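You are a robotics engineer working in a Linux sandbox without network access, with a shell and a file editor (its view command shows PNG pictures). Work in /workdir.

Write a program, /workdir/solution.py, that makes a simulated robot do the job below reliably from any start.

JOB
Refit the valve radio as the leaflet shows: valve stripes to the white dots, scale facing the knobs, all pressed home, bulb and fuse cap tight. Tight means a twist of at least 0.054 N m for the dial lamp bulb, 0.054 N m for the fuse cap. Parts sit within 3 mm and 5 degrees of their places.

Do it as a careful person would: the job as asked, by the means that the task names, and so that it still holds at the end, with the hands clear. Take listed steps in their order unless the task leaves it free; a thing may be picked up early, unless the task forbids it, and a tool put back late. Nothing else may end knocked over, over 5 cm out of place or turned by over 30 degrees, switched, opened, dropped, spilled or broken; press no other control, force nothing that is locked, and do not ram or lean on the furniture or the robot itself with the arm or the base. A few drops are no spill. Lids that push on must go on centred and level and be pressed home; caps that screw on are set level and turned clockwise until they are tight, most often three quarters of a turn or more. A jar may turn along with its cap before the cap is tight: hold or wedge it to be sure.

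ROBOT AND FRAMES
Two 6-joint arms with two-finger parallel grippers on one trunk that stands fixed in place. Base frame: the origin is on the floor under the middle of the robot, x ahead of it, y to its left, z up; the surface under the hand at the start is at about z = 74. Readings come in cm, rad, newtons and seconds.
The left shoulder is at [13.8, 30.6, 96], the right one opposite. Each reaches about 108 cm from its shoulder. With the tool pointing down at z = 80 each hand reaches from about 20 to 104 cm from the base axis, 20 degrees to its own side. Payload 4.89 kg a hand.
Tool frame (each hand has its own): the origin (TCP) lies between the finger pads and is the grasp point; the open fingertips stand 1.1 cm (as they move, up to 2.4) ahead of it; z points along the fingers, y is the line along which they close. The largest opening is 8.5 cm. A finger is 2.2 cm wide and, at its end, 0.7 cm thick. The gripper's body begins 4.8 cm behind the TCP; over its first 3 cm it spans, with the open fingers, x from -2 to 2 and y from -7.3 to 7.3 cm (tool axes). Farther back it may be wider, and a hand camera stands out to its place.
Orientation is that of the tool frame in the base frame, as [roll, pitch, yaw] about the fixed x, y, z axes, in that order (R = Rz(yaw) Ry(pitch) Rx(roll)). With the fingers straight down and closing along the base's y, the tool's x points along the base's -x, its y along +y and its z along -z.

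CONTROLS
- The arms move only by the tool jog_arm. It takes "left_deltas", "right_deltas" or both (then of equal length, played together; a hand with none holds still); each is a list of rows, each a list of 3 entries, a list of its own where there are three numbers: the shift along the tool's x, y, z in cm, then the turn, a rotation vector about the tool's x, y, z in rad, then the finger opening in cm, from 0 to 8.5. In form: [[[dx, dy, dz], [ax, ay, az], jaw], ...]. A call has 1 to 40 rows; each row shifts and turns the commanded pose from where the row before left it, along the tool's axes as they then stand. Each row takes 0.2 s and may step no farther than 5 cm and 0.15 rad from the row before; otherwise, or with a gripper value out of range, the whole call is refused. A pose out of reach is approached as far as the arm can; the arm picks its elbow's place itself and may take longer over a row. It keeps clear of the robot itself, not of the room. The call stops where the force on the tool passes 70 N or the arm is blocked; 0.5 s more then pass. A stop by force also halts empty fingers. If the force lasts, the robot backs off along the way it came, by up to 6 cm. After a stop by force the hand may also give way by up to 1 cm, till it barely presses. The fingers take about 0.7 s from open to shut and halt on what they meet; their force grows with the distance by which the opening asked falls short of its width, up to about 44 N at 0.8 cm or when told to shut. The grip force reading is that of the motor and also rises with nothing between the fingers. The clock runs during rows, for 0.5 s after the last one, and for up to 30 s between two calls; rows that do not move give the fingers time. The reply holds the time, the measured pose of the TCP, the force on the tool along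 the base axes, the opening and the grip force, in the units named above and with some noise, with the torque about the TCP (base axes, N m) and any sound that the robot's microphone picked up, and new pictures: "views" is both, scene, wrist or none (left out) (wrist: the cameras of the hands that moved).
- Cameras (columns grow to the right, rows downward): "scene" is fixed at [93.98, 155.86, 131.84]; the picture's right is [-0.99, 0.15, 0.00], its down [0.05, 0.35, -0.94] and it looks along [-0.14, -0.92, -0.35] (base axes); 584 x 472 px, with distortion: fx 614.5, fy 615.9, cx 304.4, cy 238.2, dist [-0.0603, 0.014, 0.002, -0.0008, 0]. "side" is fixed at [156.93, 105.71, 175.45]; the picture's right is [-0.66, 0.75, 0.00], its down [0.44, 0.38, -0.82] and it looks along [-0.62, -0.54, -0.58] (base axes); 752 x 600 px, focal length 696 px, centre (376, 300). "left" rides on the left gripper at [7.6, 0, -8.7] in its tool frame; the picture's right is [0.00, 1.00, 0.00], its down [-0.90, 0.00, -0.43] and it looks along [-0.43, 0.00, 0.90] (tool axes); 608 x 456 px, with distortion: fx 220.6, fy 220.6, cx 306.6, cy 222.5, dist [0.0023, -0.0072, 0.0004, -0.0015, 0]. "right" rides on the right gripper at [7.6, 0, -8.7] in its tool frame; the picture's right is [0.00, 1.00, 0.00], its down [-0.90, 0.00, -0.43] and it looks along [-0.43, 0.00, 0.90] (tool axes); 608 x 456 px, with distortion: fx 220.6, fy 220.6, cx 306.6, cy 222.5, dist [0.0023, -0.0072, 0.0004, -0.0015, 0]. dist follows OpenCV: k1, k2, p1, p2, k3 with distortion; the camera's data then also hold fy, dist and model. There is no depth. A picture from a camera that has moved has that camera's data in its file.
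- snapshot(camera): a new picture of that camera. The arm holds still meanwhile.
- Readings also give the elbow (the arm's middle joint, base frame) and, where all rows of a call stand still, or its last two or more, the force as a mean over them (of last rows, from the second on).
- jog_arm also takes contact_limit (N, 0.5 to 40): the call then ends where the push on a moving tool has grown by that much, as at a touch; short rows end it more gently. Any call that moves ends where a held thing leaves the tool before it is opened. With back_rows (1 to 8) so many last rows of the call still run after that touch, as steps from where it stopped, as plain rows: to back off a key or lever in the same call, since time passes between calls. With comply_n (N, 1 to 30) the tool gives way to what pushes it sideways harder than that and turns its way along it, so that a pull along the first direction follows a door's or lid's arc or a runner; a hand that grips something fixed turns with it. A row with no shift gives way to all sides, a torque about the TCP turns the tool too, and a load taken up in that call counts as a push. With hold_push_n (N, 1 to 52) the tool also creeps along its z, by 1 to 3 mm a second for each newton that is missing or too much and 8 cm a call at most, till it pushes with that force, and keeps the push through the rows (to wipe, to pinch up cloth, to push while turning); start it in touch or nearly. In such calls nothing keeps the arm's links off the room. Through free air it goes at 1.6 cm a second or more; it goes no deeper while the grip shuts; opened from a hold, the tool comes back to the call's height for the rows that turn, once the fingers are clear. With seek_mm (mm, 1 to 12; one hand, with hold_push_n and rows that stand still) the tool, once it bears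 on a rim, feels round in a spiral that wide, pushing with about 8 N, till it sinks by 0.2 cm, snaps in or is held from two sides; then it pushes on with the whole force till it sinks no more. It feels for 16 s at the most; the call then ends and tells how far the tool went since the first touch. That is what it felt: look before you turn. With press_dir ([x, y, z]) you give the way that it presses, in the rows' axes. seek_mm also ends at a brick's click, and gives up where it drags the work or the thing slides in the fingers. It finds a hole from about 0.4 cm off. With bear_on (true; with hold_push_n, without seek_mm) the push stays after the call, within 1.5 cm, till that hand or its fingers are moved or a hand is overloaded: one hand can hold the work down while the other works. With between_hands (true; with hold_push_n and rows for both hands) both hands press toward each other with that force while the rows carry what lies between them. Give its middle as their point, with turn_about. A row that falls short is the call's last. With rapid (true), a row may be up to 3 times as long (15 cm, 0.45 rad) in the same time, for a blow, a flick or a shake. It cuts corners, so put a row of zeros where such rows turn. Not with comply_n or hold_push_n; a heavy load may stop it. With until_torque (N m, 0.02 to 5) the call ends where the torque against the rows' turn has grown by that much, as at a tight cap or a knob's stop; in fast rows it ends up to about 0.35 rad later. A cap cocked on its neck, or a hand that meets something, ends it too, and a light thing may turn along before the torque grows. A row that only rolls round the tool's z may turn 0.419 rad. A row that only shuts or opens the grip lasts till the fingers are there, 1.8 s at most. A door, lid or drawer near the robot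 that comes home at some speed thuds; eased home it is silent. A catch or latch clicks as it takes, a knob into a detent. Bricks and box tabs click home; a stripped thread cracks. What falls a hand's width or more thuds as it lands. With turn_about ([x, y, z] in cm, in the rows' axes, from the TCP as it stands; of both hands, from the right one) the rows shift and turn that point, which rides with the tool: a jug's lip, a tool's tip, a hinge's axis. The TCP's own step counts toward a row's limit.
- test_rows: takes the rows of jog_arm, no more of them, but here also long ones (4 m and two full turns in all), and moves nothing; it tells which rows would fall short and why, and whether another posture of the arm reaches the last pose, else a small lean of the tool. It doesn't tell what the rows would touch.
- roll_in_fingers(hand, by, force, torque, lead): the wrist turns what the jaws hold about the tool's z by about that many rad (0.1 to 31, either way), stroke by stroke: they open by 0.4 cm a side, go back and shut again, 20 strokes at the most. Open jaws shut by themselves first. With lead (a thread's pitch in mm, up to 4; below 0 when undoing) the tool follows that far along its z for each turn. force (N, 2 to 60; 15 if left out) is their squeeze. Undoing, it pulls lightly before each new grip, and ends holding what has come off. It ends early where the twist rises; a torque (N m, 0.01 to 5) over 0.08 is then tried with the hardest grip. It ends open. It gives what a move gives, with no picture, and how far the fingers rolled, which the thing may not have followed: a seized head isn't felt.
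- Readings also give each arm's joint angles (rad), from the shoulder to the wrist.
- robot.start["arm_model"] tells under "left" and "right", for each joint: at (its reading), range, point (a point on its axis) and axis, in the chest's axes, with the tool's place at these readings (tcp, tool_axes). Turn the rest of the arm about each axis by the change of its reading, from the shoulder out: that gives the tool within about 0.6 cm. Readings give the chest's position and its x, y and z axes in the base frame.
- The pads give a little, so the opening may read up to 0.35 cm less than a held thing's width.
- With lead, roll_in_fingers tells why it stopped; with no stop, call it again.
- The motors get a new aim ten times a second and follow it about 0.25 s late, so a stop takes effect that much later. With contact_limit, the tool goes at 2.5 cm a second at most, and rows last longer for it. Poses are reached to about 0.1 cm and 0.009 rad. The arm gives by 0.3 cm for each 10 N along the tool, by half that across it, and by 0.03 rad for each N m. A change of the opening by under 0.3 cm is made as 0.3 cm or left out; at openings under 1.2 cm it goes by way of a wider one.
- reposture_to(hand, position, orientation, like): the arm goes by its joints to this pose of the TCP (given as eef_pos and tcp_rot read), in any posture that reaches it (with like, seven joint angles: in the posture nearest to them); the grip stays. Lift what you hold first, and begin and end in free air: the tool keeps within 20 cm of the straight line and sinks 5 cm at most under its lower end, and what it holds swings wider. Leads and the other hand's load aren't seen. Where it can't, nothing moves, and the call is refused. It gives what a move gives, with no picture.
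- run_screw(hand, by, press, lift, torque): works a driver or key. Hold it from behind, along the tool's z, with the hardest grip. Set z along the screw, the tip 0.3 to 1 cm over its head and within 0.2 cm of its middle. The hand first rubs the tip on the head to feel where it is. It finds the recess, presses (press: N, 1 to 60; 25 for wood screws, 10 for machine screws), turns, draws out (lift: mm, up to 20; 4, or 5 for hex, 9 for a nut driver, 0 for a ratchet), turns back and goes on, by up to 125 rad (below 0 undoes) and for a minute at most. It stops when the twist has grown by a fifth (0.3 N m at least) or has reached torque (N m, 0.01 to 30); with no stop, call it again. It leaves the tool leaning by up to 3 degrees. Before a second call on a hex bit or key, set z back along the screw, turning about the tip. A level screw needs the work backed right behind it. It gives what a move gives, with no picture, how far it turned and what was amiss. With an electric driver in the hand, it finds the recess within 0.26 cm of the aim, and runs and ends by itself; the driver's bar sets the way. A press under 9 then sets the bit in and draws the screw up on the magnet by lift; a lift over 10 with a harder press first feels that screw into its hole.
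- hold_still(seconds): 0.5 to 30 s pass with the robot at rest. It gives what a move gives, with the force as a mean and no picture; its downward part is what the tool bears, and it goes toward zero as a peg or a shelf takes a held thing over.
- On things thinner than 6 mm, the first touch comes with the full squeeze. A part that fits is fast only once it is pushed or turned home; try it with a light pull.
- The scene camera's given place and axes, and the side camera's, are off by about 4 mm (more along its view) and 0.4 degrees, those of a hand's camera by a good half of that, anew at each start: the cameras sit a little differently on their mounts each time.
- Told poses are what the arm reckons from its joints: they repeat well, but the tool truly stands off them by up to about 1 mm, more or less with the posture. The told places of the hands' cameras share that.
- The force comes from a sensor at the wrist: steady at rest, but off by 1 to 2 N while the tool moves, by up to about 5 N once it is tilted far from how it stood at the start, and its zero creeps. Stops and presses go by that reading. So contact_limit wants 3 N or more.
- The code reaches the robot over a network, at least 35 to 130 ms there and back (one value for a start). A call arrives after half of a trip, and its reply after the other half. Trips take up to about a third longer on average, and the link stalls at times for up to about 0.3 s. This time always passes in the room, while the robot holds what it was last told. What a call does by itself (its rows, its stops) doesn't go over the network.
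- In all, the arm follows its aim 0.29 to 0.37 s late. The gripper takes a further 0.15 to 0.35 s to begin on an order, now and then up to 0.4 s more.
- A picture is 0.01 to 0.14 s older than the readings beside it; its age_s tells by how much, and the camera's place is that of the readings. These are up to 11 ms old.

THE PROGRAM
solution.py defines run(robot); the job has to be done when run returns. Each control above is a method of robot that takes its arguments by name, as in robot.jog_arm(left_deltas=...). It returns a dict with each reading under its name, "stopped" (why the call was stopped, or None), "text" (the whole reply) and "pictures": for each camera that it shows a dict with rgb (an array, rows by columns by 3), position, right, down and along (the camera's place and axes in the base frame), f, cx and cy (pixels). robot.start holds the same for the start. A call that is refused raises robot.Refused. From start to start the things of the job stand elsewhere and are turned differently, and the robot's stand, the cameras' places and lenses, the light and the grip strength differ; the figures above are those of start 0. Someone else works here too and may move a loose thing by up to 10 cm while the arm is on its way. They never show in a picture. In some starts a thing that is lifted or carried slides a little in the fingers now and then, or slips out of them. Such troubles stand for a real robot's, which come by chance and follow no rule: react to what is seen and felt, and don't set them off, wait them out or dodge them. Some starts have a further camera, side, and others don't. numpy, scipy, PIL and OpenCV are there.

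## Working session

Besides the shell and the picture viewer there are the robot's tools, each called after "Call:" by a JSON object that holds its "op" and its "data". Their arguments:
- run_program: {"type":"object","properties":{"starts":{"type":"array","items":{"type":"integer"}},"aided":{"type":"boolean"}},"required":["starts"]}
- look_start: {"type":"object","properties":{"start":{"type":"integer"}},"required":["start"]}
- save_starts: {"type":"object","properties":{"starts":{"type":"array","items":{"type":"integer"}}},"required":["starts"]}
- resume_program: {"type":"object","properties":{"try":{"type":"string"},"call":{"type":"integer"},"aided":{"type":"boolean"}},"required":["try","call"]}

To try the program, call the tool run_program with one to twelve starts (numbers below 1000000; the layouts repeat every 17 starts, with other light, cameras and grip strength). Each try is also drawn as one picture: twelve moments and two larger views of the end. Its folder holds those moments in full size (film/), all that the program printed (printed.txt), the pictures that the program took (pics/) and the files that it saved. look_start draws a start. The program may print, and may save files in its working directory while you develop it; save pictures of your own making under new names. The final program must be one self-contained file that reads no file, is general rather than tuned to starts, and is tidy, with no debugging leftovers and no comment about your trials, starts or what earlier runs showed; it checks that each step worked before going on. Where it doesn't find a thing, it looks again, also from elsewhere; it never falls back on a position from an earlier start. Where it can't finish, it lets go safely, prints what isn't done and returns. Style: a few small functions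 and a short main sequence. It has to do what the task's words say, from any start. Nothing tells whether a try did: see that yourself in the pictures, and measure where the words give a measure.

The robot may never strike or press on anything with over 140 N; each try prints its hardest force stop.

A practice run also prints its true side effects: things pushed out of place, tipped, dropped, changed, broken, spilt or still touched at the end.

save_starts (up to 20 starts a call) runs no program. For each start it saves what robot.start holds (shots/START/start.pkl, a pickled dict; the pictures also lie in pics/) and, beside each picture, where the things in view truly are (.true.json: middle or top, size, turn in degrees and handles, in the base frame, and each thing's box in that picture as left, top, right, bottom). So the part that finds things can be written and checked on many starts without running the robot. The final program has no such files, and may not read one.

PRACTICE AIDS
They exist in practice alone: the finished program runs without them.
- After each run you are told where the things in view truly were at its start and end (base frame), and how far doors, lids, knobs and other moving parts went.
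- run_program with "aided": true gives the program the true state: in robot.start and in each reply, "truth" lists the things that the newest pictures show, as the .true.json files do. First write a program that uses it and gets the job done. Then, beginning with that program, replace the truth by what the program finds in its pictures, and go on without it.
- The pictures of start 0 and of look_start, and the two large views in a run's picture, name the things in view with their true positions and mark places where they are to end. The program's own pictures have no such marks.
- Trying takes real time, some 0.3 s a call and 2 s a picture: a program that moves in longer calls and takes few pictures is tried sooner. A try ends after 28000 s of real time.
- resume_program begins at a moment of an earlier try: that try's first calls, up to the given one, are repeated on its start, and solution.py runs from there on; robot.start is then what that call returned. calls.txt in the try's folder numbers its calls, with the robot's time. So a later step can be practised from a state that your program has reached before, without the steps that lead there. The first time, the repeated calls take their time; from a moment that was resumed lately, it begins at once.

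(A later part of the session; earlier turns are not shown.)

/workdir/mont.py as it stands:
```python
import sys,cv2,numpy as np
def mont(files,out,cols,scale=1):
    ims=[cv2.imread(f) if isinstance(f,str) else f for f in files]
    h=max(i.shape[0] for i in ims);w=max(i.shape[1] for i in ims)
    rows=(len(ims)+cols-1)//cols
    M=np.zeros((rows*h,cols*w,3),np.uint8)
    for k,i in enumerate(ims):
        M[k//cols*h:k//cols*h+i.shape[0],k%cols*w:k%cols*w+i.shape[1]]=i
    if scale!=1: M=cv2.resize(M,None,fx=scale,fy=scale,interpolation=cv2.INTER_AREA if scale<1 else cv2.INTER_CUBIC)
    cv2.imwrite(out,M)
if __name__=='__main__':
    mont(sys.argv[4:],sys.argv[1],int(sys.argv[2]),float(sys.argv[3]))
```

View /workdir/v/b.png

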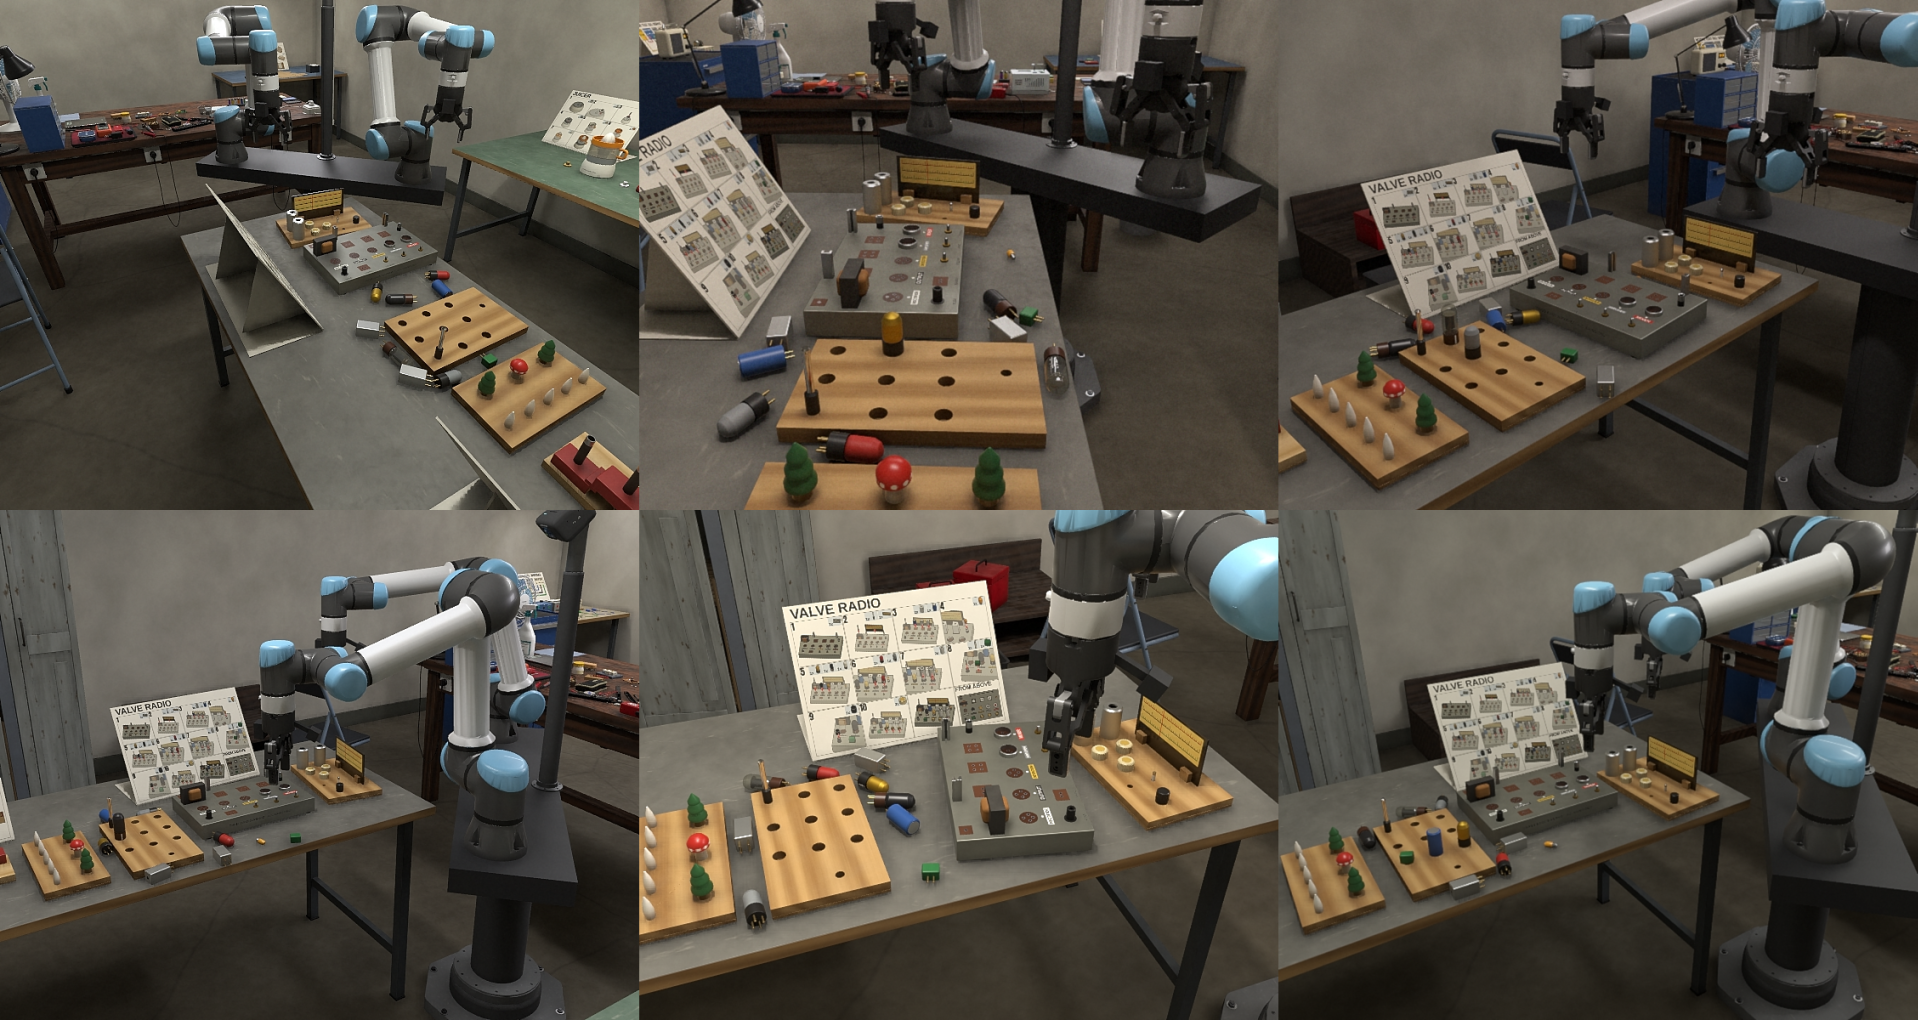

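```bash
cd /workdir; cat > geo.py <<'E'
import numpy as np, cv2, json, pickle
def load(png):
    p=json.load(open(png[:-4]+'.json'))
    p={k:(np.array(v) if isinstance(v,list) else v) for k,v in p.items()}
    p['rgb']=cv2.imread(png)[:,:,::-1].copy()
    return p
def KD(p):
    return np.array([[p['f'],0,p['cx']],[0,p.get('fy',p['f']),p['cy']],[0,0,1.]]),np.array(p.get('dist',np.zeros(5)),float)
def RC(p): return np.array([p['right'],p['down'],p['along']],float),np.array(p['position'],float)
def ray(p,uv):
    K,D=KD(p);R,C=RC(p)
    n=cv2.undistortPoints(np.array(uv,float).reshape(-1,1,2),K,D).reshape(-1,2)
    d=np.c_[n,np.ones(len(n))]@R
    return C,d/np.linalg.norm(d,axis=1)[:,None]
def onz(p,uv,z):
    C,d=ray(p,uv); return C+d*((z-C[2])/d[:,2])[:,None]
def proj(p,X):
    K,D=KD(p);R,C=RC(p)
    return cv2.projectPoints(((np.array(X,float).reshape(-1,3)-C)@R.T),np.zeros(3),np.zeros(3),K,D)[0].reshape(-1,2)
def tri(obs):
    A=np.zeros((3,3));b=np.zeros(3)
    for p,uv in obs:
        C,d=ray(p,uv);d=d[0];M=np.eye(3)-np.outer(d,d);A+=M;b+=M@C
    X=np.linalg.solve(A,b)
    return X,[float(np.linalg.norm(proj(p,X)[0]-uv)) for p,uv in obs]
E
python3 - <<'E'
from geo import *
a=load('shots/0/pics/000_side.png');b=load('shots/0/pics/000_scene.png')
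print(tri([(a,(108,367)),(b,(93,162))]),tri([(a,(178,238)),(b,(228,136))]))
print(onz(a,[(222,475),(261,335)],74))
E
```

```text
(array([120.20375117,  14.63860542,  99.27879801]), [2.788855268414687, 2.0401042202796096]) (array([ 88.39275911, -10.21469851,  99.74079662]), [5.236112224964751, 4.153848718809667])
[[110.25070031  27.10637783  74.        ]
 [ 77.46499469   0.67893074  74.        ]]
```

```bash
cd /workdir; cat > lib0.py <<'E'
import numpy as np, cv2, pickle
from scipy.spatial.transform import Rotation as Rot
CAM_T=np.array([7.6,0,-8.7]); 
CAM_R=np.array([[0,1,0],[-0.902,0,-0.431],[-0.431,0,0.902]])  # rows: right, down, along in tool axes
def unit(v): v=np.array(v,float); return v/np.linalg.norm(v)
def frame(z,x):
    z=unit(z); x=unit(np.array(x,float)-z*np.dot(x,z)); return np.c_[x,np.cross(z,x),z]
def down(yaw):  # yaw: direction of tool x (camera side)
    return frame([0,0,-1],[np.cos(yaw),np.sin(yaw),0])
class Arm:
    def __init__(s,robot,name):
        s.r=robot;s.n=name;s.upd(robot.start);s.jaw=min(8.5,s.open)
    def upd(s,d):
        s.d=d;s.p=np.array(d[s.n+'_eef_pos']);s.R=Rot.from_euler('xyz',d[s.n+'_tcp_rot']).as_matrix()
        s.open=d[s.n+'_opening'];s.F=np.array(d[s.n+'_wrist_force']);s.T=np.array(d[s.n+'_torque']);s.q=d[s.n+'_joint angles'];s.gf=d[s.n+'_grasp_force']
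    def rows(s,p,R,jaw,step=4.5,turn=0.14):
        rv=Rot.from_matrix(s.R.T@R).as_rotvec(); dp=np.array(p)-s.p
        n=int(max(1,np.ceil(np.linalg.norm(dp)/step),np.ceil(np.linalg.norm(rv)/turn)))
        return [[list((s.R@Rot.from_rotvec(rv*i/n).as_matrix()).T@dp/n),list(rv/n),jaw] for i in range(n)]
    def go(s,p=None,R=None,jaw=None,step=4.5,turn=0.14,quiet=False,**k):
        p=s.p if p is None else p;R=s.R if R is None else R
        if jaw is not None:s.jaw=jaw
        rows=s.rows(p,R,s.jaw,step,turn)
        while rows:
            d=s.r.jog_arm(**{s.n+'_deltas':rows[:40]},**k);rows=rows[40:];s.upd(d)
            if d['stopped']:break
        if not quiet: print(s.n,'t',d['time'],'err',np.round(s.p-p,2),np.round(Rot.from_matrix(R.T@s.R).as_rotvec(),3),'F',s.F,'T',s.T,'op',s.open,s.gf,'q',s.q,d['stopped'])
        return d
    def look(s,target,along,up,dist):
        al=unit(along);dn=-np.array(up,float);dn=unit(dn-al*(dn@al));Rc=np.array([np.cross(dn,al),dn,al])
        R=Rot.from_matrix(Rc.T@CAM_R).as_matrix();p=np.array(target)-al*dist-R@CAM_T
        return p,R
    def snap(s):
        return s.r.snapshot(camera=s.n)['pictures'][s.n]
E
cat > ex1.py <<'E'
def run(robot):
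    L=Arm(robot,'left');Rr=Arm(robot,'right')
    Rr.go([40,-35,105])
    tl=np.array([120.2,14.6,99.4]);tr=np.array([88.4,-10.5,99.4]);bl=np.array([110.2,27.1,74.3])
    u=tr-tl;v=bl-tl;n=unit(np.cross(u,v)); 
    if n[2]<0:n=-n
    print(n)
    L.go([70,35,110])
    d=L.go(jaw=8.5); print(d['text'])
    for (a,b,dist) in [(.5,.62,28),(.17,.38,14),(.42,.38,14),(.62,.38,14),(.85,.38,14),(.85,.65,14),(.62,.65,14),(.42,.65,14),(.17,.65,14),(.17,.88,16),(.42,.88,16),(.62,.88,16),(.85,.88,16)]:
        T=tl+u*a+v*b
        al=unit(-n+np.array([0,0,0.0]))
        p,R=L.look(T,al,[0,0,1],dist)
        print(p)
        if p[2]<87: p[2]=87
        L.go(p,R);L.snap()
    L.go([70,35,110],down(np.pi*3/4))
    for x,y in [(77,25),(68,16),(85,33)]:
        p,R=L.look([x,y,78],[0,0,-1],[-.7,.7,0],22)
        L.go(p,R);L.snap()
E
cat lib0.py ex1.py > solution.py
```

```text
(no output)
```

Call:
{"op": "run_program", "data": {"starts": [0], "aided": true}}

```text
start 0: the program ran to its end; ended at 33 s after 36 calls; force stops 0; side effects: none; picture: runs/002_start0/film.png
truly, at the start (base frame, cm): radio chassis middle [76.9, 24.9, 78.8], turned -135.0 degrees; mains fuse middle [48.6, 8.9, 76.4], turned -129.0 degrees; tuning scale middle [48.6, 1.0, 81.2], turned 141.0 degrees; rectifier valve middle [106.0, 39.9, 75.5], turned -136.0 degrees; output valve middle [71.3, 51.6, 75.5], turned 35.0 degrees; detector valve middle [61.1, 39.4, 75.4], turned 161.0 degrees; amplifier valve middle [109.9, 31.8, 75.4], turned 77.0 degrees; mixer valve middle [83.6, 45.5, 75.4], turned -130.0 degrees; square coil can middle [104.2, 56.1, 75.5], turned 137.0 degrees; square coil can middle [73.5, 57.3, 75.5], turned 85.0 degrees; smoothing capacitor middle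 [95.5, 65.3, 75.5], turned 46.0 degrees; voltage plug middle [83.8, 65.4, 75.0], turned -153.0 degrees; telescopic aerial middle [106.3, 47.6, 80.1], turned -45.0 degrees; round screening can middle [64.7, 2.6, 79.5], turned -129.0 degrees; round screening can middle [60.8, -2.2, 79.5], turned -129.0 degrees; control knob middle [59.9, 6.2, 77.1], turned -129.0 degrees
truly, at the end (base frame, cm): radio chassis middle [77.8, 23.7, 78.8], turned -137.0 degrees; tuning scale middle [48.6, 1.0, 81.2], turned 141.0 degrees; rectifier valve middle [106.0, 39.9, 75.5], turned -136.0 degrees; output valve middle [71.3, 51.6, 75.5], turned 35.0 degrees; detector valve middle [61.1, 39.4, 75.4], turned 161.0 degrees; amplifier valve middle [109.9, 31.8, 75.4], turned 77.0 degrees; mixer valve middle [83.6, 45.5, 75.4], turned -129.0 degrees; square coil can middle [104.2, 56.1, 75.5], turned 137.0 degrees; square coil can middle [73.5, 57.3, 75.5], turned 85.0 degrees; smoothing capacitor middle [95.5, 65.3, 75.5], turned 46.0 degrees; voltage plug middle [83.8, 65.4, 75.0], turned -153.0 degrees; telescopic aerial middle [106.3, 47.6, 80.1], turned -45.0 degrees; round screening can middle [64.7, 2.6, 79.5], turned -129.0 degrees; round screening can middle [60.8, -2.2, 79.5], turned -129.0 degrees; control knob middle [59.9, 6.2, 77.1], turned -129.0 degrees; control knob middle [56.5, 1.9, 77.1], turned -129.0 degrees
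.80806829 15.39585372 82.01090001]
left t 17.4 err [-5.46  5.21  4.31] [0.012 0.004 0.009] F [-0.2  0.9  2.8] T [ 0.33  0.28 -0.37] op 8.53 0.0 q [-0.152, 1.196, 0.0, 1.141, 3.677, 0.539, 2.932] stopped in row 3 (left hand): the arm was blocked; the commanded pose is now the measured one
[105.75806829  21.67085372  82.01090001]
left t 18.3 err [-12.96  -1.06   4.47] [0.011 0.006 0.013] F [0.5 0.1 2.2] T [ 0.29  0.27 -0.43] op 8.53 0.1 q [-0.15, 1.203, 0.0, 1.121, 3.669, 0.539, 2.932] stopped in row 2 (left hand): the arm was blocked (forearm on something outside); the commanded pose is now the measured one
[102.41331875  25.86948063  77.31331164]
left t 19.2 err [-9.43 -5.21  4.5 ] [0.011 0.006 0.013] F [0.6 0.7 2.4] T [ 0.31  0.3  -0.48] op 8.53 0.0 q [-0.15, 1.206, 0.0, 1.114, 3.663, 0.541, 2.932] stopped in row 2 (left hand): the arm was blocked (forearm on something outside); the commanded pose is now the measured one
[94.46331875 19.59448063 77.31331164]
left t 20.9 err [-1.47  1.38  5.69] [0.013 0.008 0.017] F [0.7 0.1 2.1] T [ 0.29  0.24 -0.45] op 8.53 0.0 q [-0.155, 1.185, 0.0, 1.122, 3.655, 0.538, 2.93] stopped in row 2 (left hand): the arm was blocked (forearm on something outside); the commanded pose is now the measured one
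[88.10331875 14.57448063 77.31331164]
left t 22.0 err [3.62 4.91 4.62] [0.014 0.01  0.024] F [0.9 0.7 3. ] T [ 0.36  0.32 -0.5 ] op 8.53 0.0 q [-0.136, 1.183, 0.0, 1.164, 3.705, 0.557, 2.934] stopped in row 3 (left hand): the arm was blocked; the commanded pose is now the measured one
[80.78931875  8.80148063 77.31331164]
left t 22.9 err [10.67 10.48  4.55] [0.013 0.007 0.02 ] F [0.5 0.2 2.4] T [ 0.31  0.3  -0.44] op 8.53 0.2 q [-0.134, 1.176, 0.0, 1.18, 3.707, 0.559, 2.932] stopped in row 2 (left hand): the arm was blocked; the commanded pose is now the measured one
left t 28.1 err [-0.12  0.01 -0.07] [ 0.001 -0.002 -0.006] F [-0.3  0.4 -0.1] T [-0.07 -0.05  0.01] op 8.53 0.1 q [-0.101, 0.328, 0.0, 1.297, 1.627, 1.569, -0.881] None
left t 30.0 err [-0.02 -0.04 -0.03] [-0.004 -0.001  0.001] F [-0.6  0.4  0.1] T [-0.07 -0.15  0.07] op 8.53 0.1 q [0.161, 0.988, 0.0, 0.714, 1.335, 1.827, -0.578] None
left t 31.3 err [-0.01 -0.04  0.06] [-0.005 -0.001  0.   ] F [-0.4  0.   0. ] T [-0.03 -0.09  0.05] op 8.53 0.1 q [0.295, 0.838, 0.0, 0.984, 1.426, 1.78, -0.45] None
left t 33.2 err [-0.46 -0.18 -0.13] [ 0.004 -0.002  0.   ] F [-0.4 -0.5  0. ] T [ 0.06 -0.1   0.02] op 8.53 0.0 q [0.059, 1.318, 0.0, 0.063, 1.038, 1.857, -0.675] None
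```

```bash
cd /workdir; ls runs/002_start0 runs/002_start0/*; head -c 5000 runs/002_start0/printed.txt; head -20 runs/002_start0/calls.txt
```

```text
runs/002_start0/calls.txt
runs/002_start0/film.png
runs/002_start0/printed.txt
runs/002_start0/solution.py

runs/002_start0:
calls.txt
film
film.png
pics
printed.txt
solution.py

runs/002_start0/film:
00_0s.png
01_6s.png
02_6s.png
03_11s.png
04_16s.png
05_16s.png
06_22s.png
07_22s.png
08_28s.png
09_33s.png
10_33s.png
11_33s.png

runs/002_start0/pics:
000_left.json
000_left.png
000_right.json
000_right.png
000_scene.json
000_scene.png
000_side.json
000_side.png
006_left.json
006_left.png
009_left.json
009_left.png
011_left.json
011_left.png
013_left.json
013_left.png
015_left.json
015_left.png
017_left.json
017_left.png
020_left.json
020_left.png
022_left.json
022_left.png
024_left.json
024_left.png
026_left.json
026_left.png
028_left.json
028_left.png
031_left.json
031_left.png
033_left.json
033_left.png
037_left.json
037_left.png
039_left.json
039_left.png
042_left.json
042_left.png
right t 2.5 err [-0.01 -0.03 -0.02] [-0.006 -0.002 -0.   ] F [-0.6  0.6 -0.1] T [-0.09 -0.08  0.  ] op 8.53 0.1 q [-0.197, -0.407, 0.0, 2.128, 1.721, 1.566, -0.197] None
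[-0.52237477  0.66181346  0.53770581]
left t 4.7 err [ 0.02 -0.02  0.  ] [-0.001  0.002  0.   ] F [0. 0. 0.] T [-0.03 -0.04  0.01] op 8.53 0.0 q [-0.099, 0.333, 0.0, 1.288, 1.618, 1.573, -0.099] None
left t 5.6 err [-0.01  0.02  0.01] [ 0.001 -0.002 -0.   ] F [ 0.   0.2 -0.1] T [-0.03 -0.02 -0.01] op 8.53 0.1 q [-0.101, 0.332, 0.0, 1.29, 1.621, 1.571, -0.101] None
time: 5.6
left_eef_pos: [70.01, 35.0, 110.01]
left_tcp_rot: [-3.142, 0.0, -3.141]
left_wrist_force: [0.0, 0.2, -0.1]
left_mean force: [-0.19, 0.26, -0.1]
left_torque: [-0.03, -0.02, -0.01]
left_opening: 8.53
left_grasp_force: 0.1
left_joint angles: [-0.101, 0.332, 0.0, 1.29, 1.621, 1.571, -0.101]
left_elbow: [19.77, 42.7, 136.2]
right_eef_pos: [39.99, -35.02, 104.99]
right_tcp_rot: [3.141, -0.002, 3.142]
right_wrist_force: [-0.4, 0.7, 0.0]
right_mean force: [-0.54, 0.56, -0.07]
right_torque: [-0.08, -0.05, 0.0]
right_opening: 8.53
right_grasp_force: 0.0
right_joint angles: [-0.194, -0.405, 0.0, 2.126, 1.721, 1.571, -0.194]
right_elbow: [-10.31, -38.11, 135.09]
left joints allow a turn about the tool's z of: [2.967, -3.142]
chest position: [0.01, 0.0, 96.0]
chest axes: [[1.0, 0.0, 0.0], [0.0, 1.0, 0.0], [0.0, 0.0, 1.0]]
[88.25082147 22.27824212 90.29178142]
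left t 9.8 err [-0.02  0.02 -0.05] [-0.004 -0.009 -0.002] F [-0.3  0.3  2.9] T [ 0.36  0.31 -0.35] op 8.53 0.0 q [-0.188, 1.131, 0.0, 1.323, 3.747, 0.492, 2.897] None
[108.45806829  18.29585372  88.78790001]
left t 10.9 err [-17.76   3.64   1.5 ] [-0.008 -0.006 -0.001] F [-0.2  0.6  3.1] T [ 0.4   0.29 -0.36] op 8.53 0.1 q [-0.178, 1.176, 0.0, 1.211, 3.688, 0.497, 2.904] stopped in row 3 (left hand): the arm was blocked (forearm on something outside); the commanded pose is now the measured one
[100.50806829  12.02085372  88.78790001]
left t 11.8 err [-9.47  9.87  1.64] [-0.009 -0.006 -0.   ] F [0.1 0.3 2.6] T [ 0.34  0.27 -0.34] op 8.53 0.1 q [-0.176, 1.182, 0.0, 1.197, 3.679, 0.499, 2.906] stopped in row 2 (left hand): the arm was blocked; the commanded pose is now the measured one
[94.14806829  7.00085372 88.78790001]
left t 12.8 err [-2.61 14.23  1.83] [-0.003 -0.006  0.   ] F [-0.4  1.1  1.9] T [ 0.27  0.23 -0.37] op 8.53 0.2 q [-0.164, 1.187, 0.0, 1.176, 3.674, 0.517, 2.915] stopped in row 3 (left hand): the arm was blocked (forearm on something outside); the commanded pose is now the measured one
[86.83406829  1.22785372 88.78790001]
left t 13.7 err [ 4.77 19.6   2.08] [0.004 0.    0.005] F [0.4 0.9 2.7] T [ 0.35  0.3  -0.47] op 8.53 0.1 q [-0.157, 1.187, 0.0, 1.175, 3.688, 0.527, 2.925] stopped in row 2 (left hand): the arm was blocked; the commanded pose is now the measured one
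[84.13406829  4.60285372 82.01090001]
left t 14.7 err [ 7.35 16.1   3.95] [0.007 0.001 0.007] F [ 0.6 -0.2  2.6] T [ 0.35  0.28 -0.39] op 8.53 0.0 q [-0.155, 1.185, 0.0, 1.178, 3.695, 0.531, 2.927] stopped in row 2 (left hand): the arm was blocked; the commanded pose is now the measured one
[91.44806829 10.37585372 82.01090001]
left t 16.4 err [-0.36 11.2   4.75] [0.011 0.004 0.009] F [0.5 0.3 2.1] T [ 0.29  0.22 -0.42] op 8.53 0.1 q [-0.168, 1.161, 0.0, 1.208, 3.702, 0.525, 2.925] stopped in row 2 (left hand): the arm was blocked (forearm on something outside); the commanded pose is now the measured one
[97.80806829 15.39585372 82.01090001]
left t 17.4 err [-5.46  5.21  4.31] [0.012 0.004 0.009] F [-0.2  0.9  2.8] T [ 0.33  0.28 -0.37] op 8.53 0.0 q [-0.152, 1.196, 0.0, 1.141, 3.677, 0.539, 2.932] stopped in row 3 (left hand): the arm was blocked; the commanded pose is now the measured one
[105.75806829  21.67085372  82.01090001]
left t 18.3 err [-12.96  -1.06   4.47] [0.011 0.006 0.013] F [0.5 0.1 2.2] T [ 0.29  0.27 -0.43] op 8.53 0.1 q [-0.15, 1.203, 0.0, 1.121, 3.669, 0.539, 2.932] stopped in row 2 (left hand): the arm was blocked (forearm on something outside); the commanded pose is now the measured one
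[102.41331875  25.86948063  77.31331164]
left t 19.2 err [-9.43 -5.21  4.5 ] [0.011 0.006 0.013] F [0.6 0.7 2.4] T [ 0.31  0.3  -0.48] op 8.53 0.0 q [-0.15, 1.206, 0.0, 1.114, 3.663, 0.541, 2.932] stopped in row 2 (left hand): the arm was blocked (forearm on something outside); the commanded pose is now the measured one
[94.46331875 19.59448063 77.31331164]
left t 20.9 err [-1.47  1.38  5.69] [0.013 0.008 0.017] F [0.7 0.1 2.1] T [ 0.29  0.24 -0.45] op 8.53 0.0 q [-0.155, 1.185, 0.0, 1.122, 3.655, 0.538, 2.93] stopped in row 2 (left hand): the arm was blocked (forearm on something outside); the commanded pose is now the measured one
[88.10331875 14.57448063 77.31331164]
left t 22.0 err [3.62 4.91 4.62] [0.014 0.01  0.024] F [0.9 0.7 3. ] T [ 0.36  0.32 -0.5 ] op 8.53 0.0 q [-0.136, 1.183, 0.0, 1.164, 3.705, 0.557, 2.934] stopped in row 3 (left hand): the arm was blocked; the commanded pose is now the measured one
[80.78931875  8.80148063 77.31 2.5 s jog_arm
2 4.7 s jog_arm
3 5.6 s jog_arm
4 9.8 s jog_arm
5 9.9 s snapshot
6 10.9 s jog_arm
7 10.9 s snapshot
8 11.8 s jog_arm
9 11.8 s snapshot
10 12.8 s jog_arm
11 12.8 s snapshot
12 13.7 s jog_arm
13 13.8 s snapshot
14 14.7 s jog_arm
15 14.7 s snapshot
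16 16.4 s jog_arm
17 16.4 s snapshot
18 17.4 s jog_arm
19 17.5 s snapshot
20 18.3 s jog_arm
```

View /workdir/runs/002_start0/film.png

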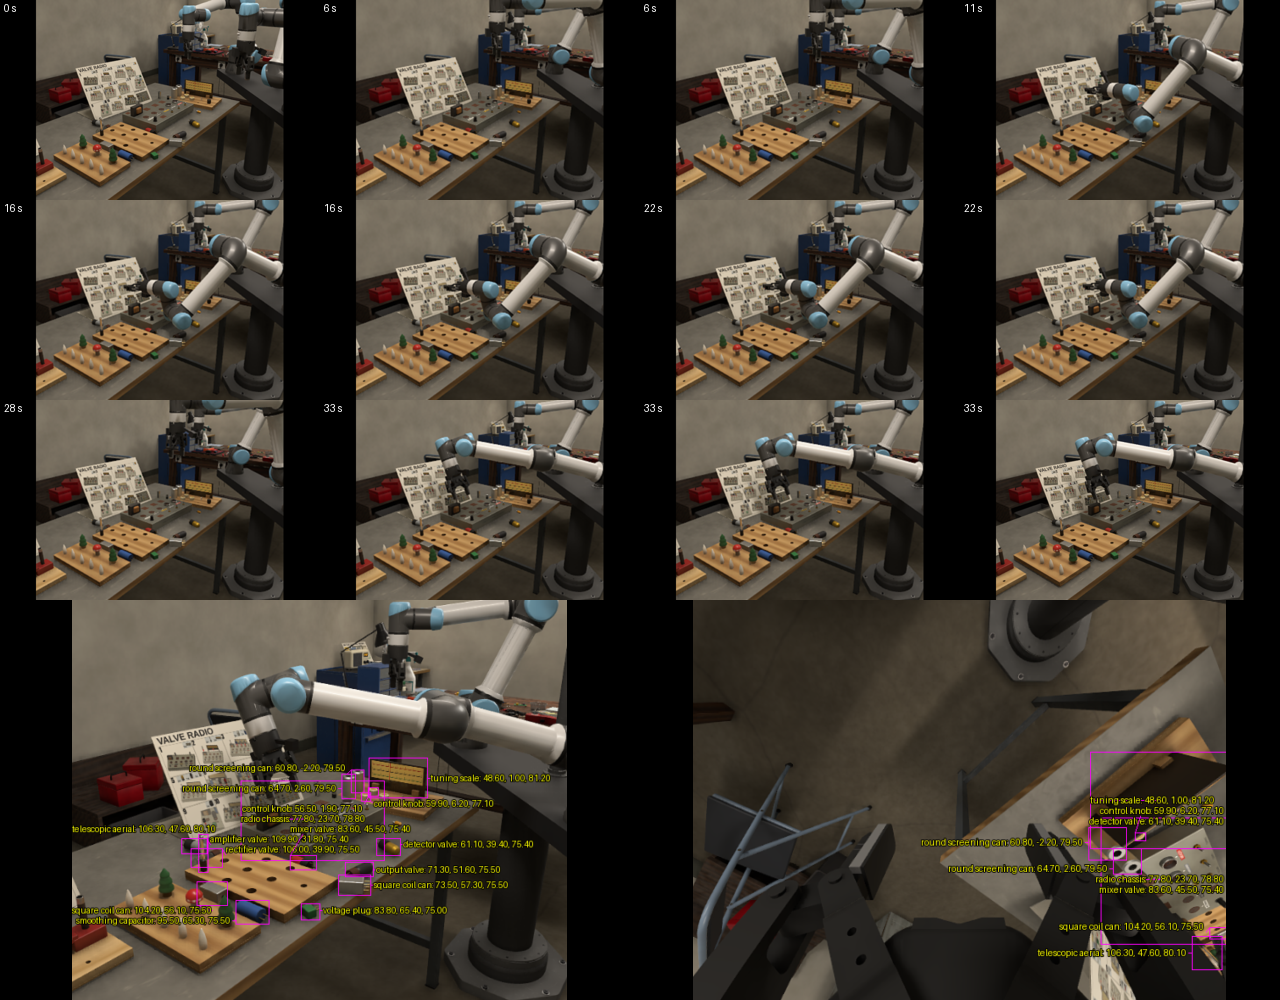

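```bash
cd /workdir; python3 mont.py v/a.png 2 1.5 runs/002_start0/pics/{006,022,039,042}_left.png
```

```text
(no output)
```

View /workdir/v/a.png

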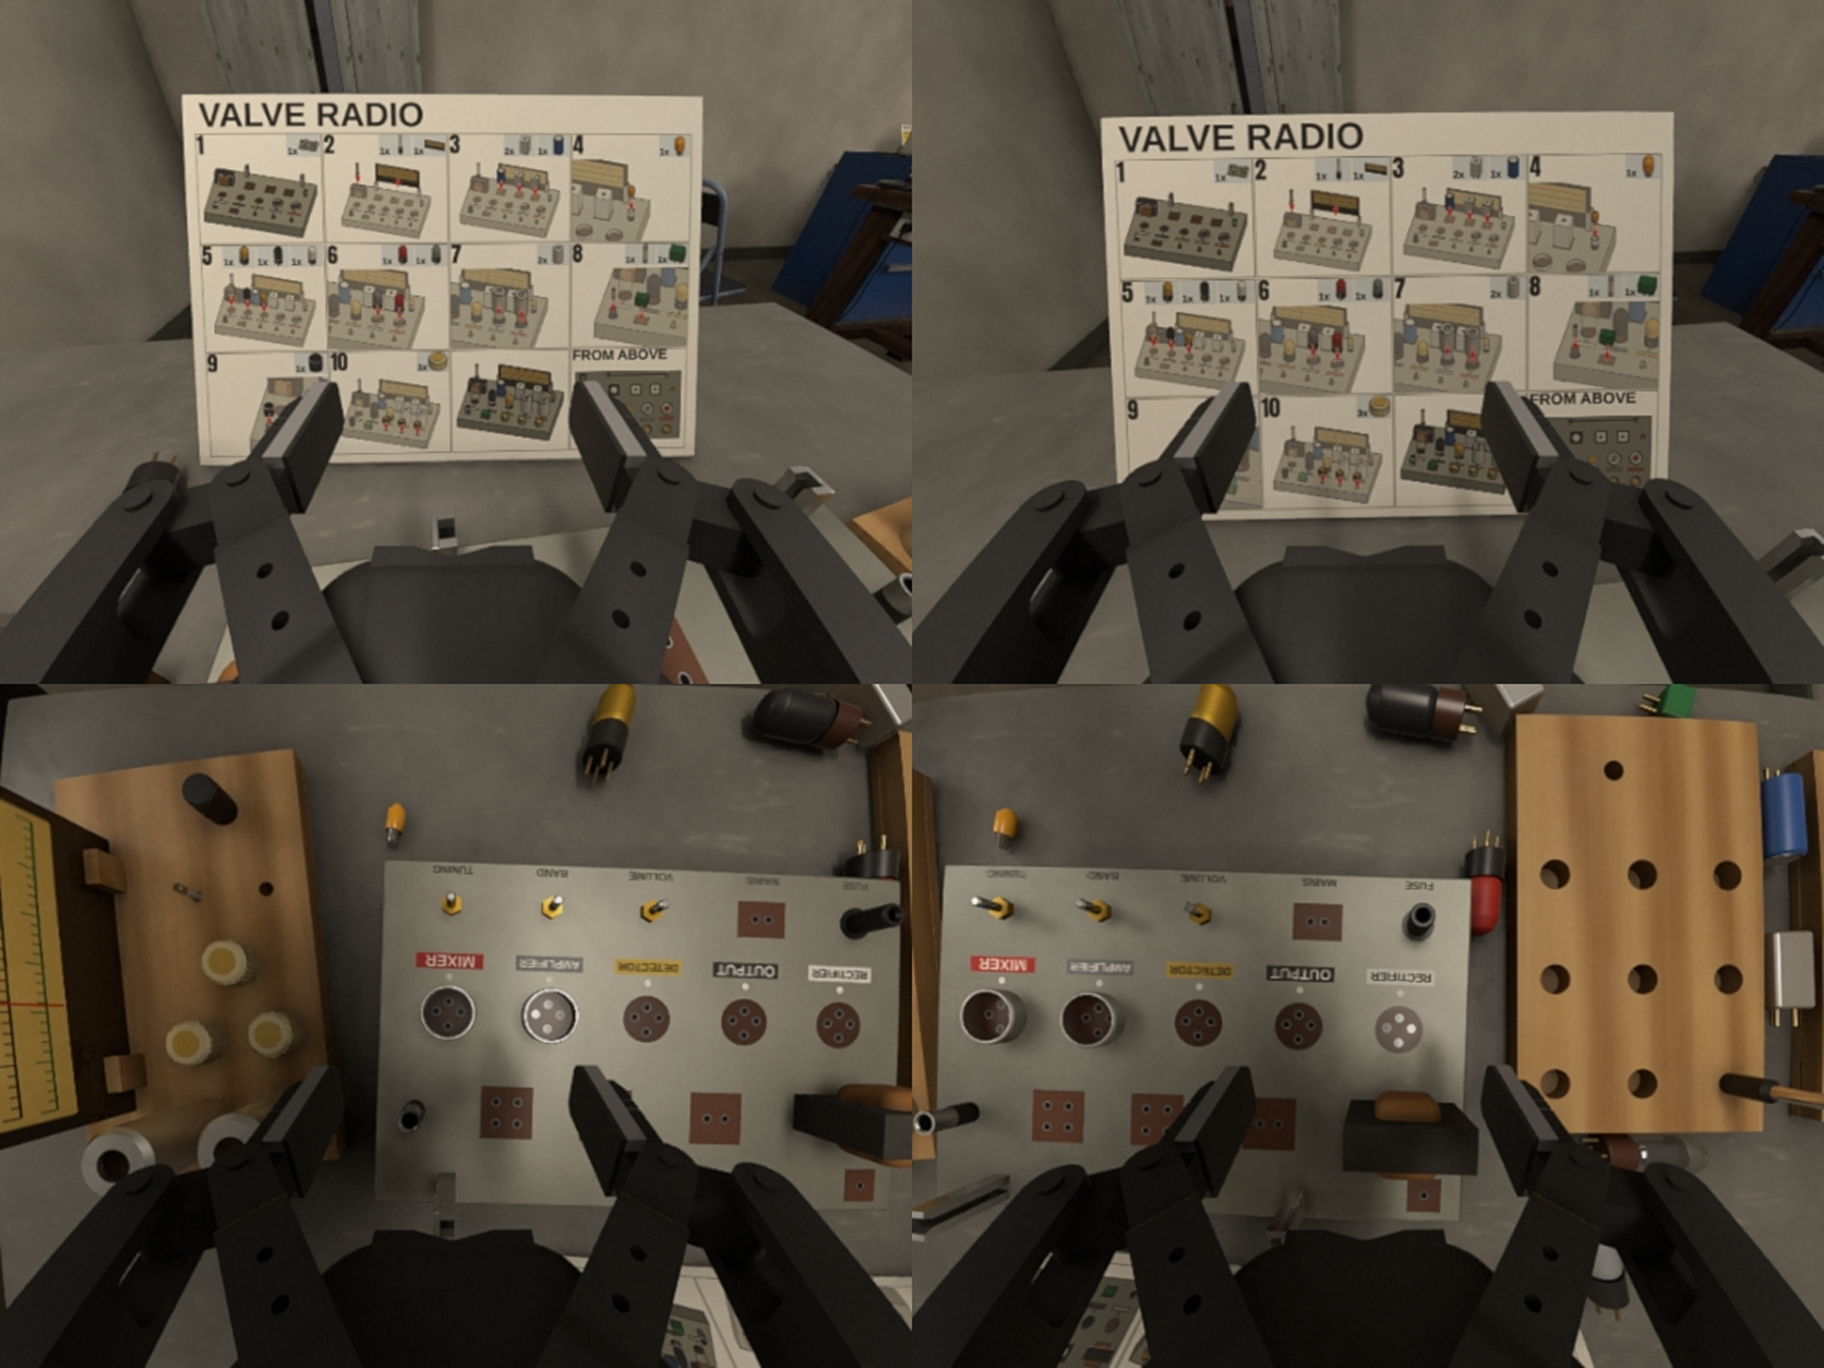

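```bash
cd /workdir
python3 - <<'E'
import pickle,numpy as np
np.set_printoptions(precision=3,suppress=True)
for s in [0,1,5,9,12]:
  d=pickle.load(open(f'shots/{s}/start.pkl','rb'))
  for h in ['left','right']:
    m=d['arm_model'][h];P=np.array(m['point']);A=np.array(m['axis']);n=A[1];tcp=np.array(m['tcp']);z=np.array(m['tool_axes'])[2]
    flat=lambda v:v-n*(v@n)
    W=P[5]+A[5]*((P[6]-P[5])@A[5])
    print(s,h,'lat',(P-P[0])@n,'len',np.array([np.linalg.norm(flat(P[i+1]-P[i])) for i in range(5)]),'d5',(P[6]-P[5])@A[5],'tool',np.linalg.norm(tcp-W),(tcp-W)@z, 'tcp err',tcp+d['chest position']-np.array(d[h+'_eef_pos']))
  print({c:(p['f'],p['cx'],p['cy'],p['rgb'].shape,p.get('dist')) for c,p in d['pictures'].items()})
for s in range(17):
  d=pickle.load(open(f'shots/{s}/start.pkl','rb'))
  o=[]
  for h in ['left','right']:
    from scipy.spatial.transform import Rotation as Rot
    R=Rot.from_euler('xyz',d[h+'_tcp_rot']).as_matrix();p=d['pictures'][h]
    o+=[R.T@(p['position']-d[h+'_eef_pos']),R.T@p['along'],p['f'],p['rgb'].shape[:2]]
  print(s,*o,d['pictures']['scene']['position'],d['pictures']['scene']['f'])
E
```

```text
0 left lat [  0.    -13.797 -13.797  -0.705  -0.695 -13.399 -13.399] len [ 0.003  0.    42.499 39.198  0.003] d5 9.990998999999999 tool 24.20300351024162 24.203002203418162 tcp err [ 0.    0.   -0.01]
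0 right lat [ 0.    13.798 13.798  0.703  0.698 13.4   13.395] len [ 0.002  0.    42.502 39.197  0.005] d5 -9.996868000000001 tool 24.2060307488808 24.206054158479205 tcp err [0.   0.   0.01]
{'scene': (614.5, 304.4, 238.2, (472, 584, 3), array([-0.06 ,  0.014,  0.002, -0.001,  0.   ])), 'right': (220.6, 306.6, 222.5, (456, 608, 3), array([ 0.002, -0.007,  0.   , -0.002,  0.   ])), 'left': (220.6, 306.6, 222.5, (456, 608, 3), array([ 0.002, -0.007,  0.   , -0.002,  0.   ])), 'side': (695.7, 376.0, 300.0, (600, 752, 3), None)}
1 left lat [  0.    -13.802 -13.802  -0.704  -0.702 -13.405 -13.398] len [ 0.001  0.    42.501 39.204  0.001] d5 9.994899000000006 tool 24.208002123096062 24.20800035493777 tcp err [-0.01  0.    0.02]
1 right lat [ 0.    13.801 13.801  0.696  0.703 13.399 13.397] len [ 0.002  0.    42.5   39.202  0.005] d5 -9.997407000000003 tool 24.212004877187958 24.21200264484689 tcp err [-0.01  0.01  0.02]
{'scene': (516.0, 304.4, 238.2, (472, 584, 3), array([-0.06 ,  0.014,  0.002, -0.001,  0.   ])), 'right': (220.6, 306.6, 222.5, (456, 608, 3), array([ 0.002, -0.007,  0.   , -0.002,  0.   ])), 'left': (220.6, 306.6, 222.5, (456, 608, 3), array([ 0.002, -0.007,  0.   , -0.002,  0.   ])), 'side': (824.2, 376.0, 300.0, (600, 752, 3), None)}
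5 left lat [  0.    -13.802 -13.802  -0.698  -0.704 -13.397 -13.4  ] len [ 0.002  0.    42.498 39.204  0.006] d5 10.001815999999998 tool 24.20200458914919 24.2020060584752 tcp err [-0.01  0.01 -0.04]
5 right lat [ 0.    13.801 13.801  0.699  0.701 13.401 13.385] len [ 0.003  0.    42.504 39.201  0.001] d5 -9.999622000000006 tool 24.202242952427433 24.202499777289756 tcp err [ 0.01  0.03 -0.02]
{'scene': (506.9, 304.4, 238.2, (472, 584, 3), array([-0.06 ,  0.014,  0.002, -0.001,  0.   ])), 'right': (220.6, 306.6, 222.5, (456, 608, 3), array([ 0.002, -0.007,  0.   , -0.002,  0.   ])), 'left': (220.6, 306.6, 222.5, (456, 608, 3), array([ 0.002, -0.007,  0.   , -0.002,  0.   ])), 'side': (818.6, 376.0, 300.0, (600, 752, 3), None)}
9 left lat [  0.    -13.796 -13.796  -0.702  -0.7   -13.402 -13.406] len [ 0.001  0.    42.503 39.192  0.007] d5 9.997466000000005 tool 24.208002037620133 24.208002431827037 tcp err [-0.01  0.01 -0.04]
9 right lat [ 0.    13.8   13.8    0.704  0.695 13.394 13.394] len [ 0.003  0.    42.503 39.203  0.001] d5 -10.004875999999994 tool 24.205088699573842 24.20516578780324 tcp err [ 0.03  0.01 -0.01]
{'scene': (602.5, 304.4, 238.2, (472, 584, 3), array([-0.06 ,  0.014,  0.002, -0.001,  0.   ])), 'right': (220.6, 306.6, 222.5, (456, 608, 3), array([ 0.002, -0.007,  0.   , -0.002,  0.   ])), 'left': (220.6, 306.6, 222.5, (456, 608, 3), array([ 0.002, -0.007,  0.   , -0.002,  0.   ])), 'side': (824.2, 376.0, 300.0, (600, 752, 3), None)}
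12 left lat [  0.    -13.797 -13.797  -0.697  -0.7   -13.398 -13.401] len [ 0.005  0.    42.504 39.201  0.006] d5 9.993418 tool 24.208005437762957 24.20800696665624 tcp err [ 0.03  0.02 -0.01]
12 right lat [ 0.    13.795 13.795  0.701  0.693 13.399 13.398] len [ 0.001  0.    42.505 39.201  0.004] d5 -10.000948000000001 tool 24.195000887181948 24.19500260005688 tcp err [ 0.03  0.04 -0.01]
{'scene': (471.1, 304.4, 238.2, (472, 584, 3), array([-0.06 ,  0.014,  0.002, -0.001,  0.   ])), 'right': (220.6, 306.6, 222.5, (456, 608, 3), array([ 0.002, -0.007,  0.   , -0.002,  0.   ])), 'left': (220.6, 306.6, 222.5, (456, 608, 3), array([ 0.002, -0.007,  0.   , -0.002,  0.   ])), 'side': (712.5, 376.0, 300.0, (600, 752, 3), None)}
0 [ 7.59  -0.072 -8.69 ] [-0.431  0.     0.902] 220.6 (456, 608) [ 7.507 -0.008 -8.725] [-0.432  0.001  0.902] 220.6 (456, 608) [ 93.98 155.86 131.84] 614.5
1 [ 7.63  -0.002 -8.72 ] [-0.43  -0.002  0.903] 220.6 (456, 608) [ 7.58  -0.058 -8.7  ] [-0.43  -0.001  0.903] 220.6 (456, 608) [103.98 103.98 160.3 ] 516.0
2 [ 7.61  -0.009 -8.73 ] [-0.431 -0.     0.902] 220.6 (456, 608) [ 7.54   0.001 -8.73 ] [-0.431 -0.     0.903] 220.6 (456, 608) [ 71.61 102.06 190.13] 594.8
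3 [ 7.59  0.04 -8.73] [-0.43   0.001  0.903] 220.6 (456, 608) [ 7.613 -0.028 -8.735] [-0.43   0.001  0.903] 220.6 (456, 608) [ 97.2  133.49 198.48] 614.5
4 [ 7.56   0.068 -8.71 ] [-0.429  0.     0.903] 220.6 (456, 608) [ 7.64  -0.029 -8.69 ] [-0.43   0.001  0.903] 220.6 (456, 608) [ 64.11 133.16 124.22] 575.8
5 [ 7.64  -0.048 -8.71 ] [-0.431 -0.001  0.902] 220.6 (456, 608) [ 7.533 -0.013 -8.725] [-0.431 -0.001  0.903] 220.6 (456, 608) [154.83 -11.39 128.8 ] 506.9
6 [ 7.513 -0.012 -8.715] [-0.429  0.002  0.903] 220.6 (456, 608) [ 7.57   0.017 -8.71 ] [-0.43   0.001  0.903] 220.6 (456, 608) [124.24 139.51 144.15] 614.5
7 [ 7.51   0.015 -8.68 ] [-0.431  0.     0.902] 220.6 (456, 608) [ 7.617  0.012 -8.705] [-0.431  0.     0.902] 220.6 (456, 608) [ 66.55 126.6  144.36] 535.9
8 [ 7.5   -0.024 -8.71 ] [-0.43   0.     0.903] 220.6 (456, 608) [ 7.59   0.062 -8.7  ] [-0.431  0.001  0.903] 220.6 (456, 608) [ 64.52 129.17 120.51] 587.5
9 [ 7.52   0.017 -8.68 ] [-0.43  -0.001  0.903] 220.6 (456, 608) [ 7.573  0.079 -8.735] [-0.431 -0.     0.903] 220.6 (456, 608) [127.29  23.51 177.15] 602.5
10 [ 7.597 -0.061 -8.735] [-0.431 -0.001  0.903] 220.6 (456, 608) [ 7.49  -0.008 -8.71 ] [-0.431 -0.001  0.903] 220.6 (456, 608) [ 83.28 118.5  140.74] 488.2
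11 [ 7.6   -0.013 -8.73 ] [-0.43  -0.     0.903] 220.6 (456, 608) [ 7.52  -0.018 -8.7  ] [-0.431  0.     0.902] 220.6 (456, 608) [100.11 114.65 121.61] 491.4
12 [ 7.51  0.06 -8.7 ] [-0.43   0.002  0.903] 220.6 (456, 608) [ 7.59   0.062 -8.69 ] [-0.431  0.002  0.902] 220.6 (456, 608) [ 94.22 113.   140.92] 471.1
13 [ 7.638  0.036 -8.665] [-0.431 -0.001  0.902] 220.6 (456, 608) [ 7.63  -0.009 -8.7  ] [-0.431 -0.001  0.903] 220.6 (456, 608) [ 94.81 149.9  165.5 ] 606.2
14 [ 7.52  0.03 -8.71] [-0.43   0.001  0.903] 220.6 (456, 608) [ 7.6   -0.014 -8.67 ] [-0.431 -0.     0.902] 220.6 (456, 608) [112.59 110.79 122.23] 463.9
15 [ 7.52  -0.029 -8.72 ] [-0.431  0.001  0.902] 220.6 (456, 608) [ 7.55   0.071 -8.72 ] [-0.43   0.     0.903] 220.6 (456, 608) [ 97.27 120.07 129.65] 542.1
16 [ 7.62  -0.002 -8.68 ] [-0.431 -0.     0.903] 220.6 (456, 608) [ 7.55  -0.021 -8.7  ] [-0.431  0.     0.902] 220.6 (456, 608) [100.86 158.44 128.32] 614.5
```

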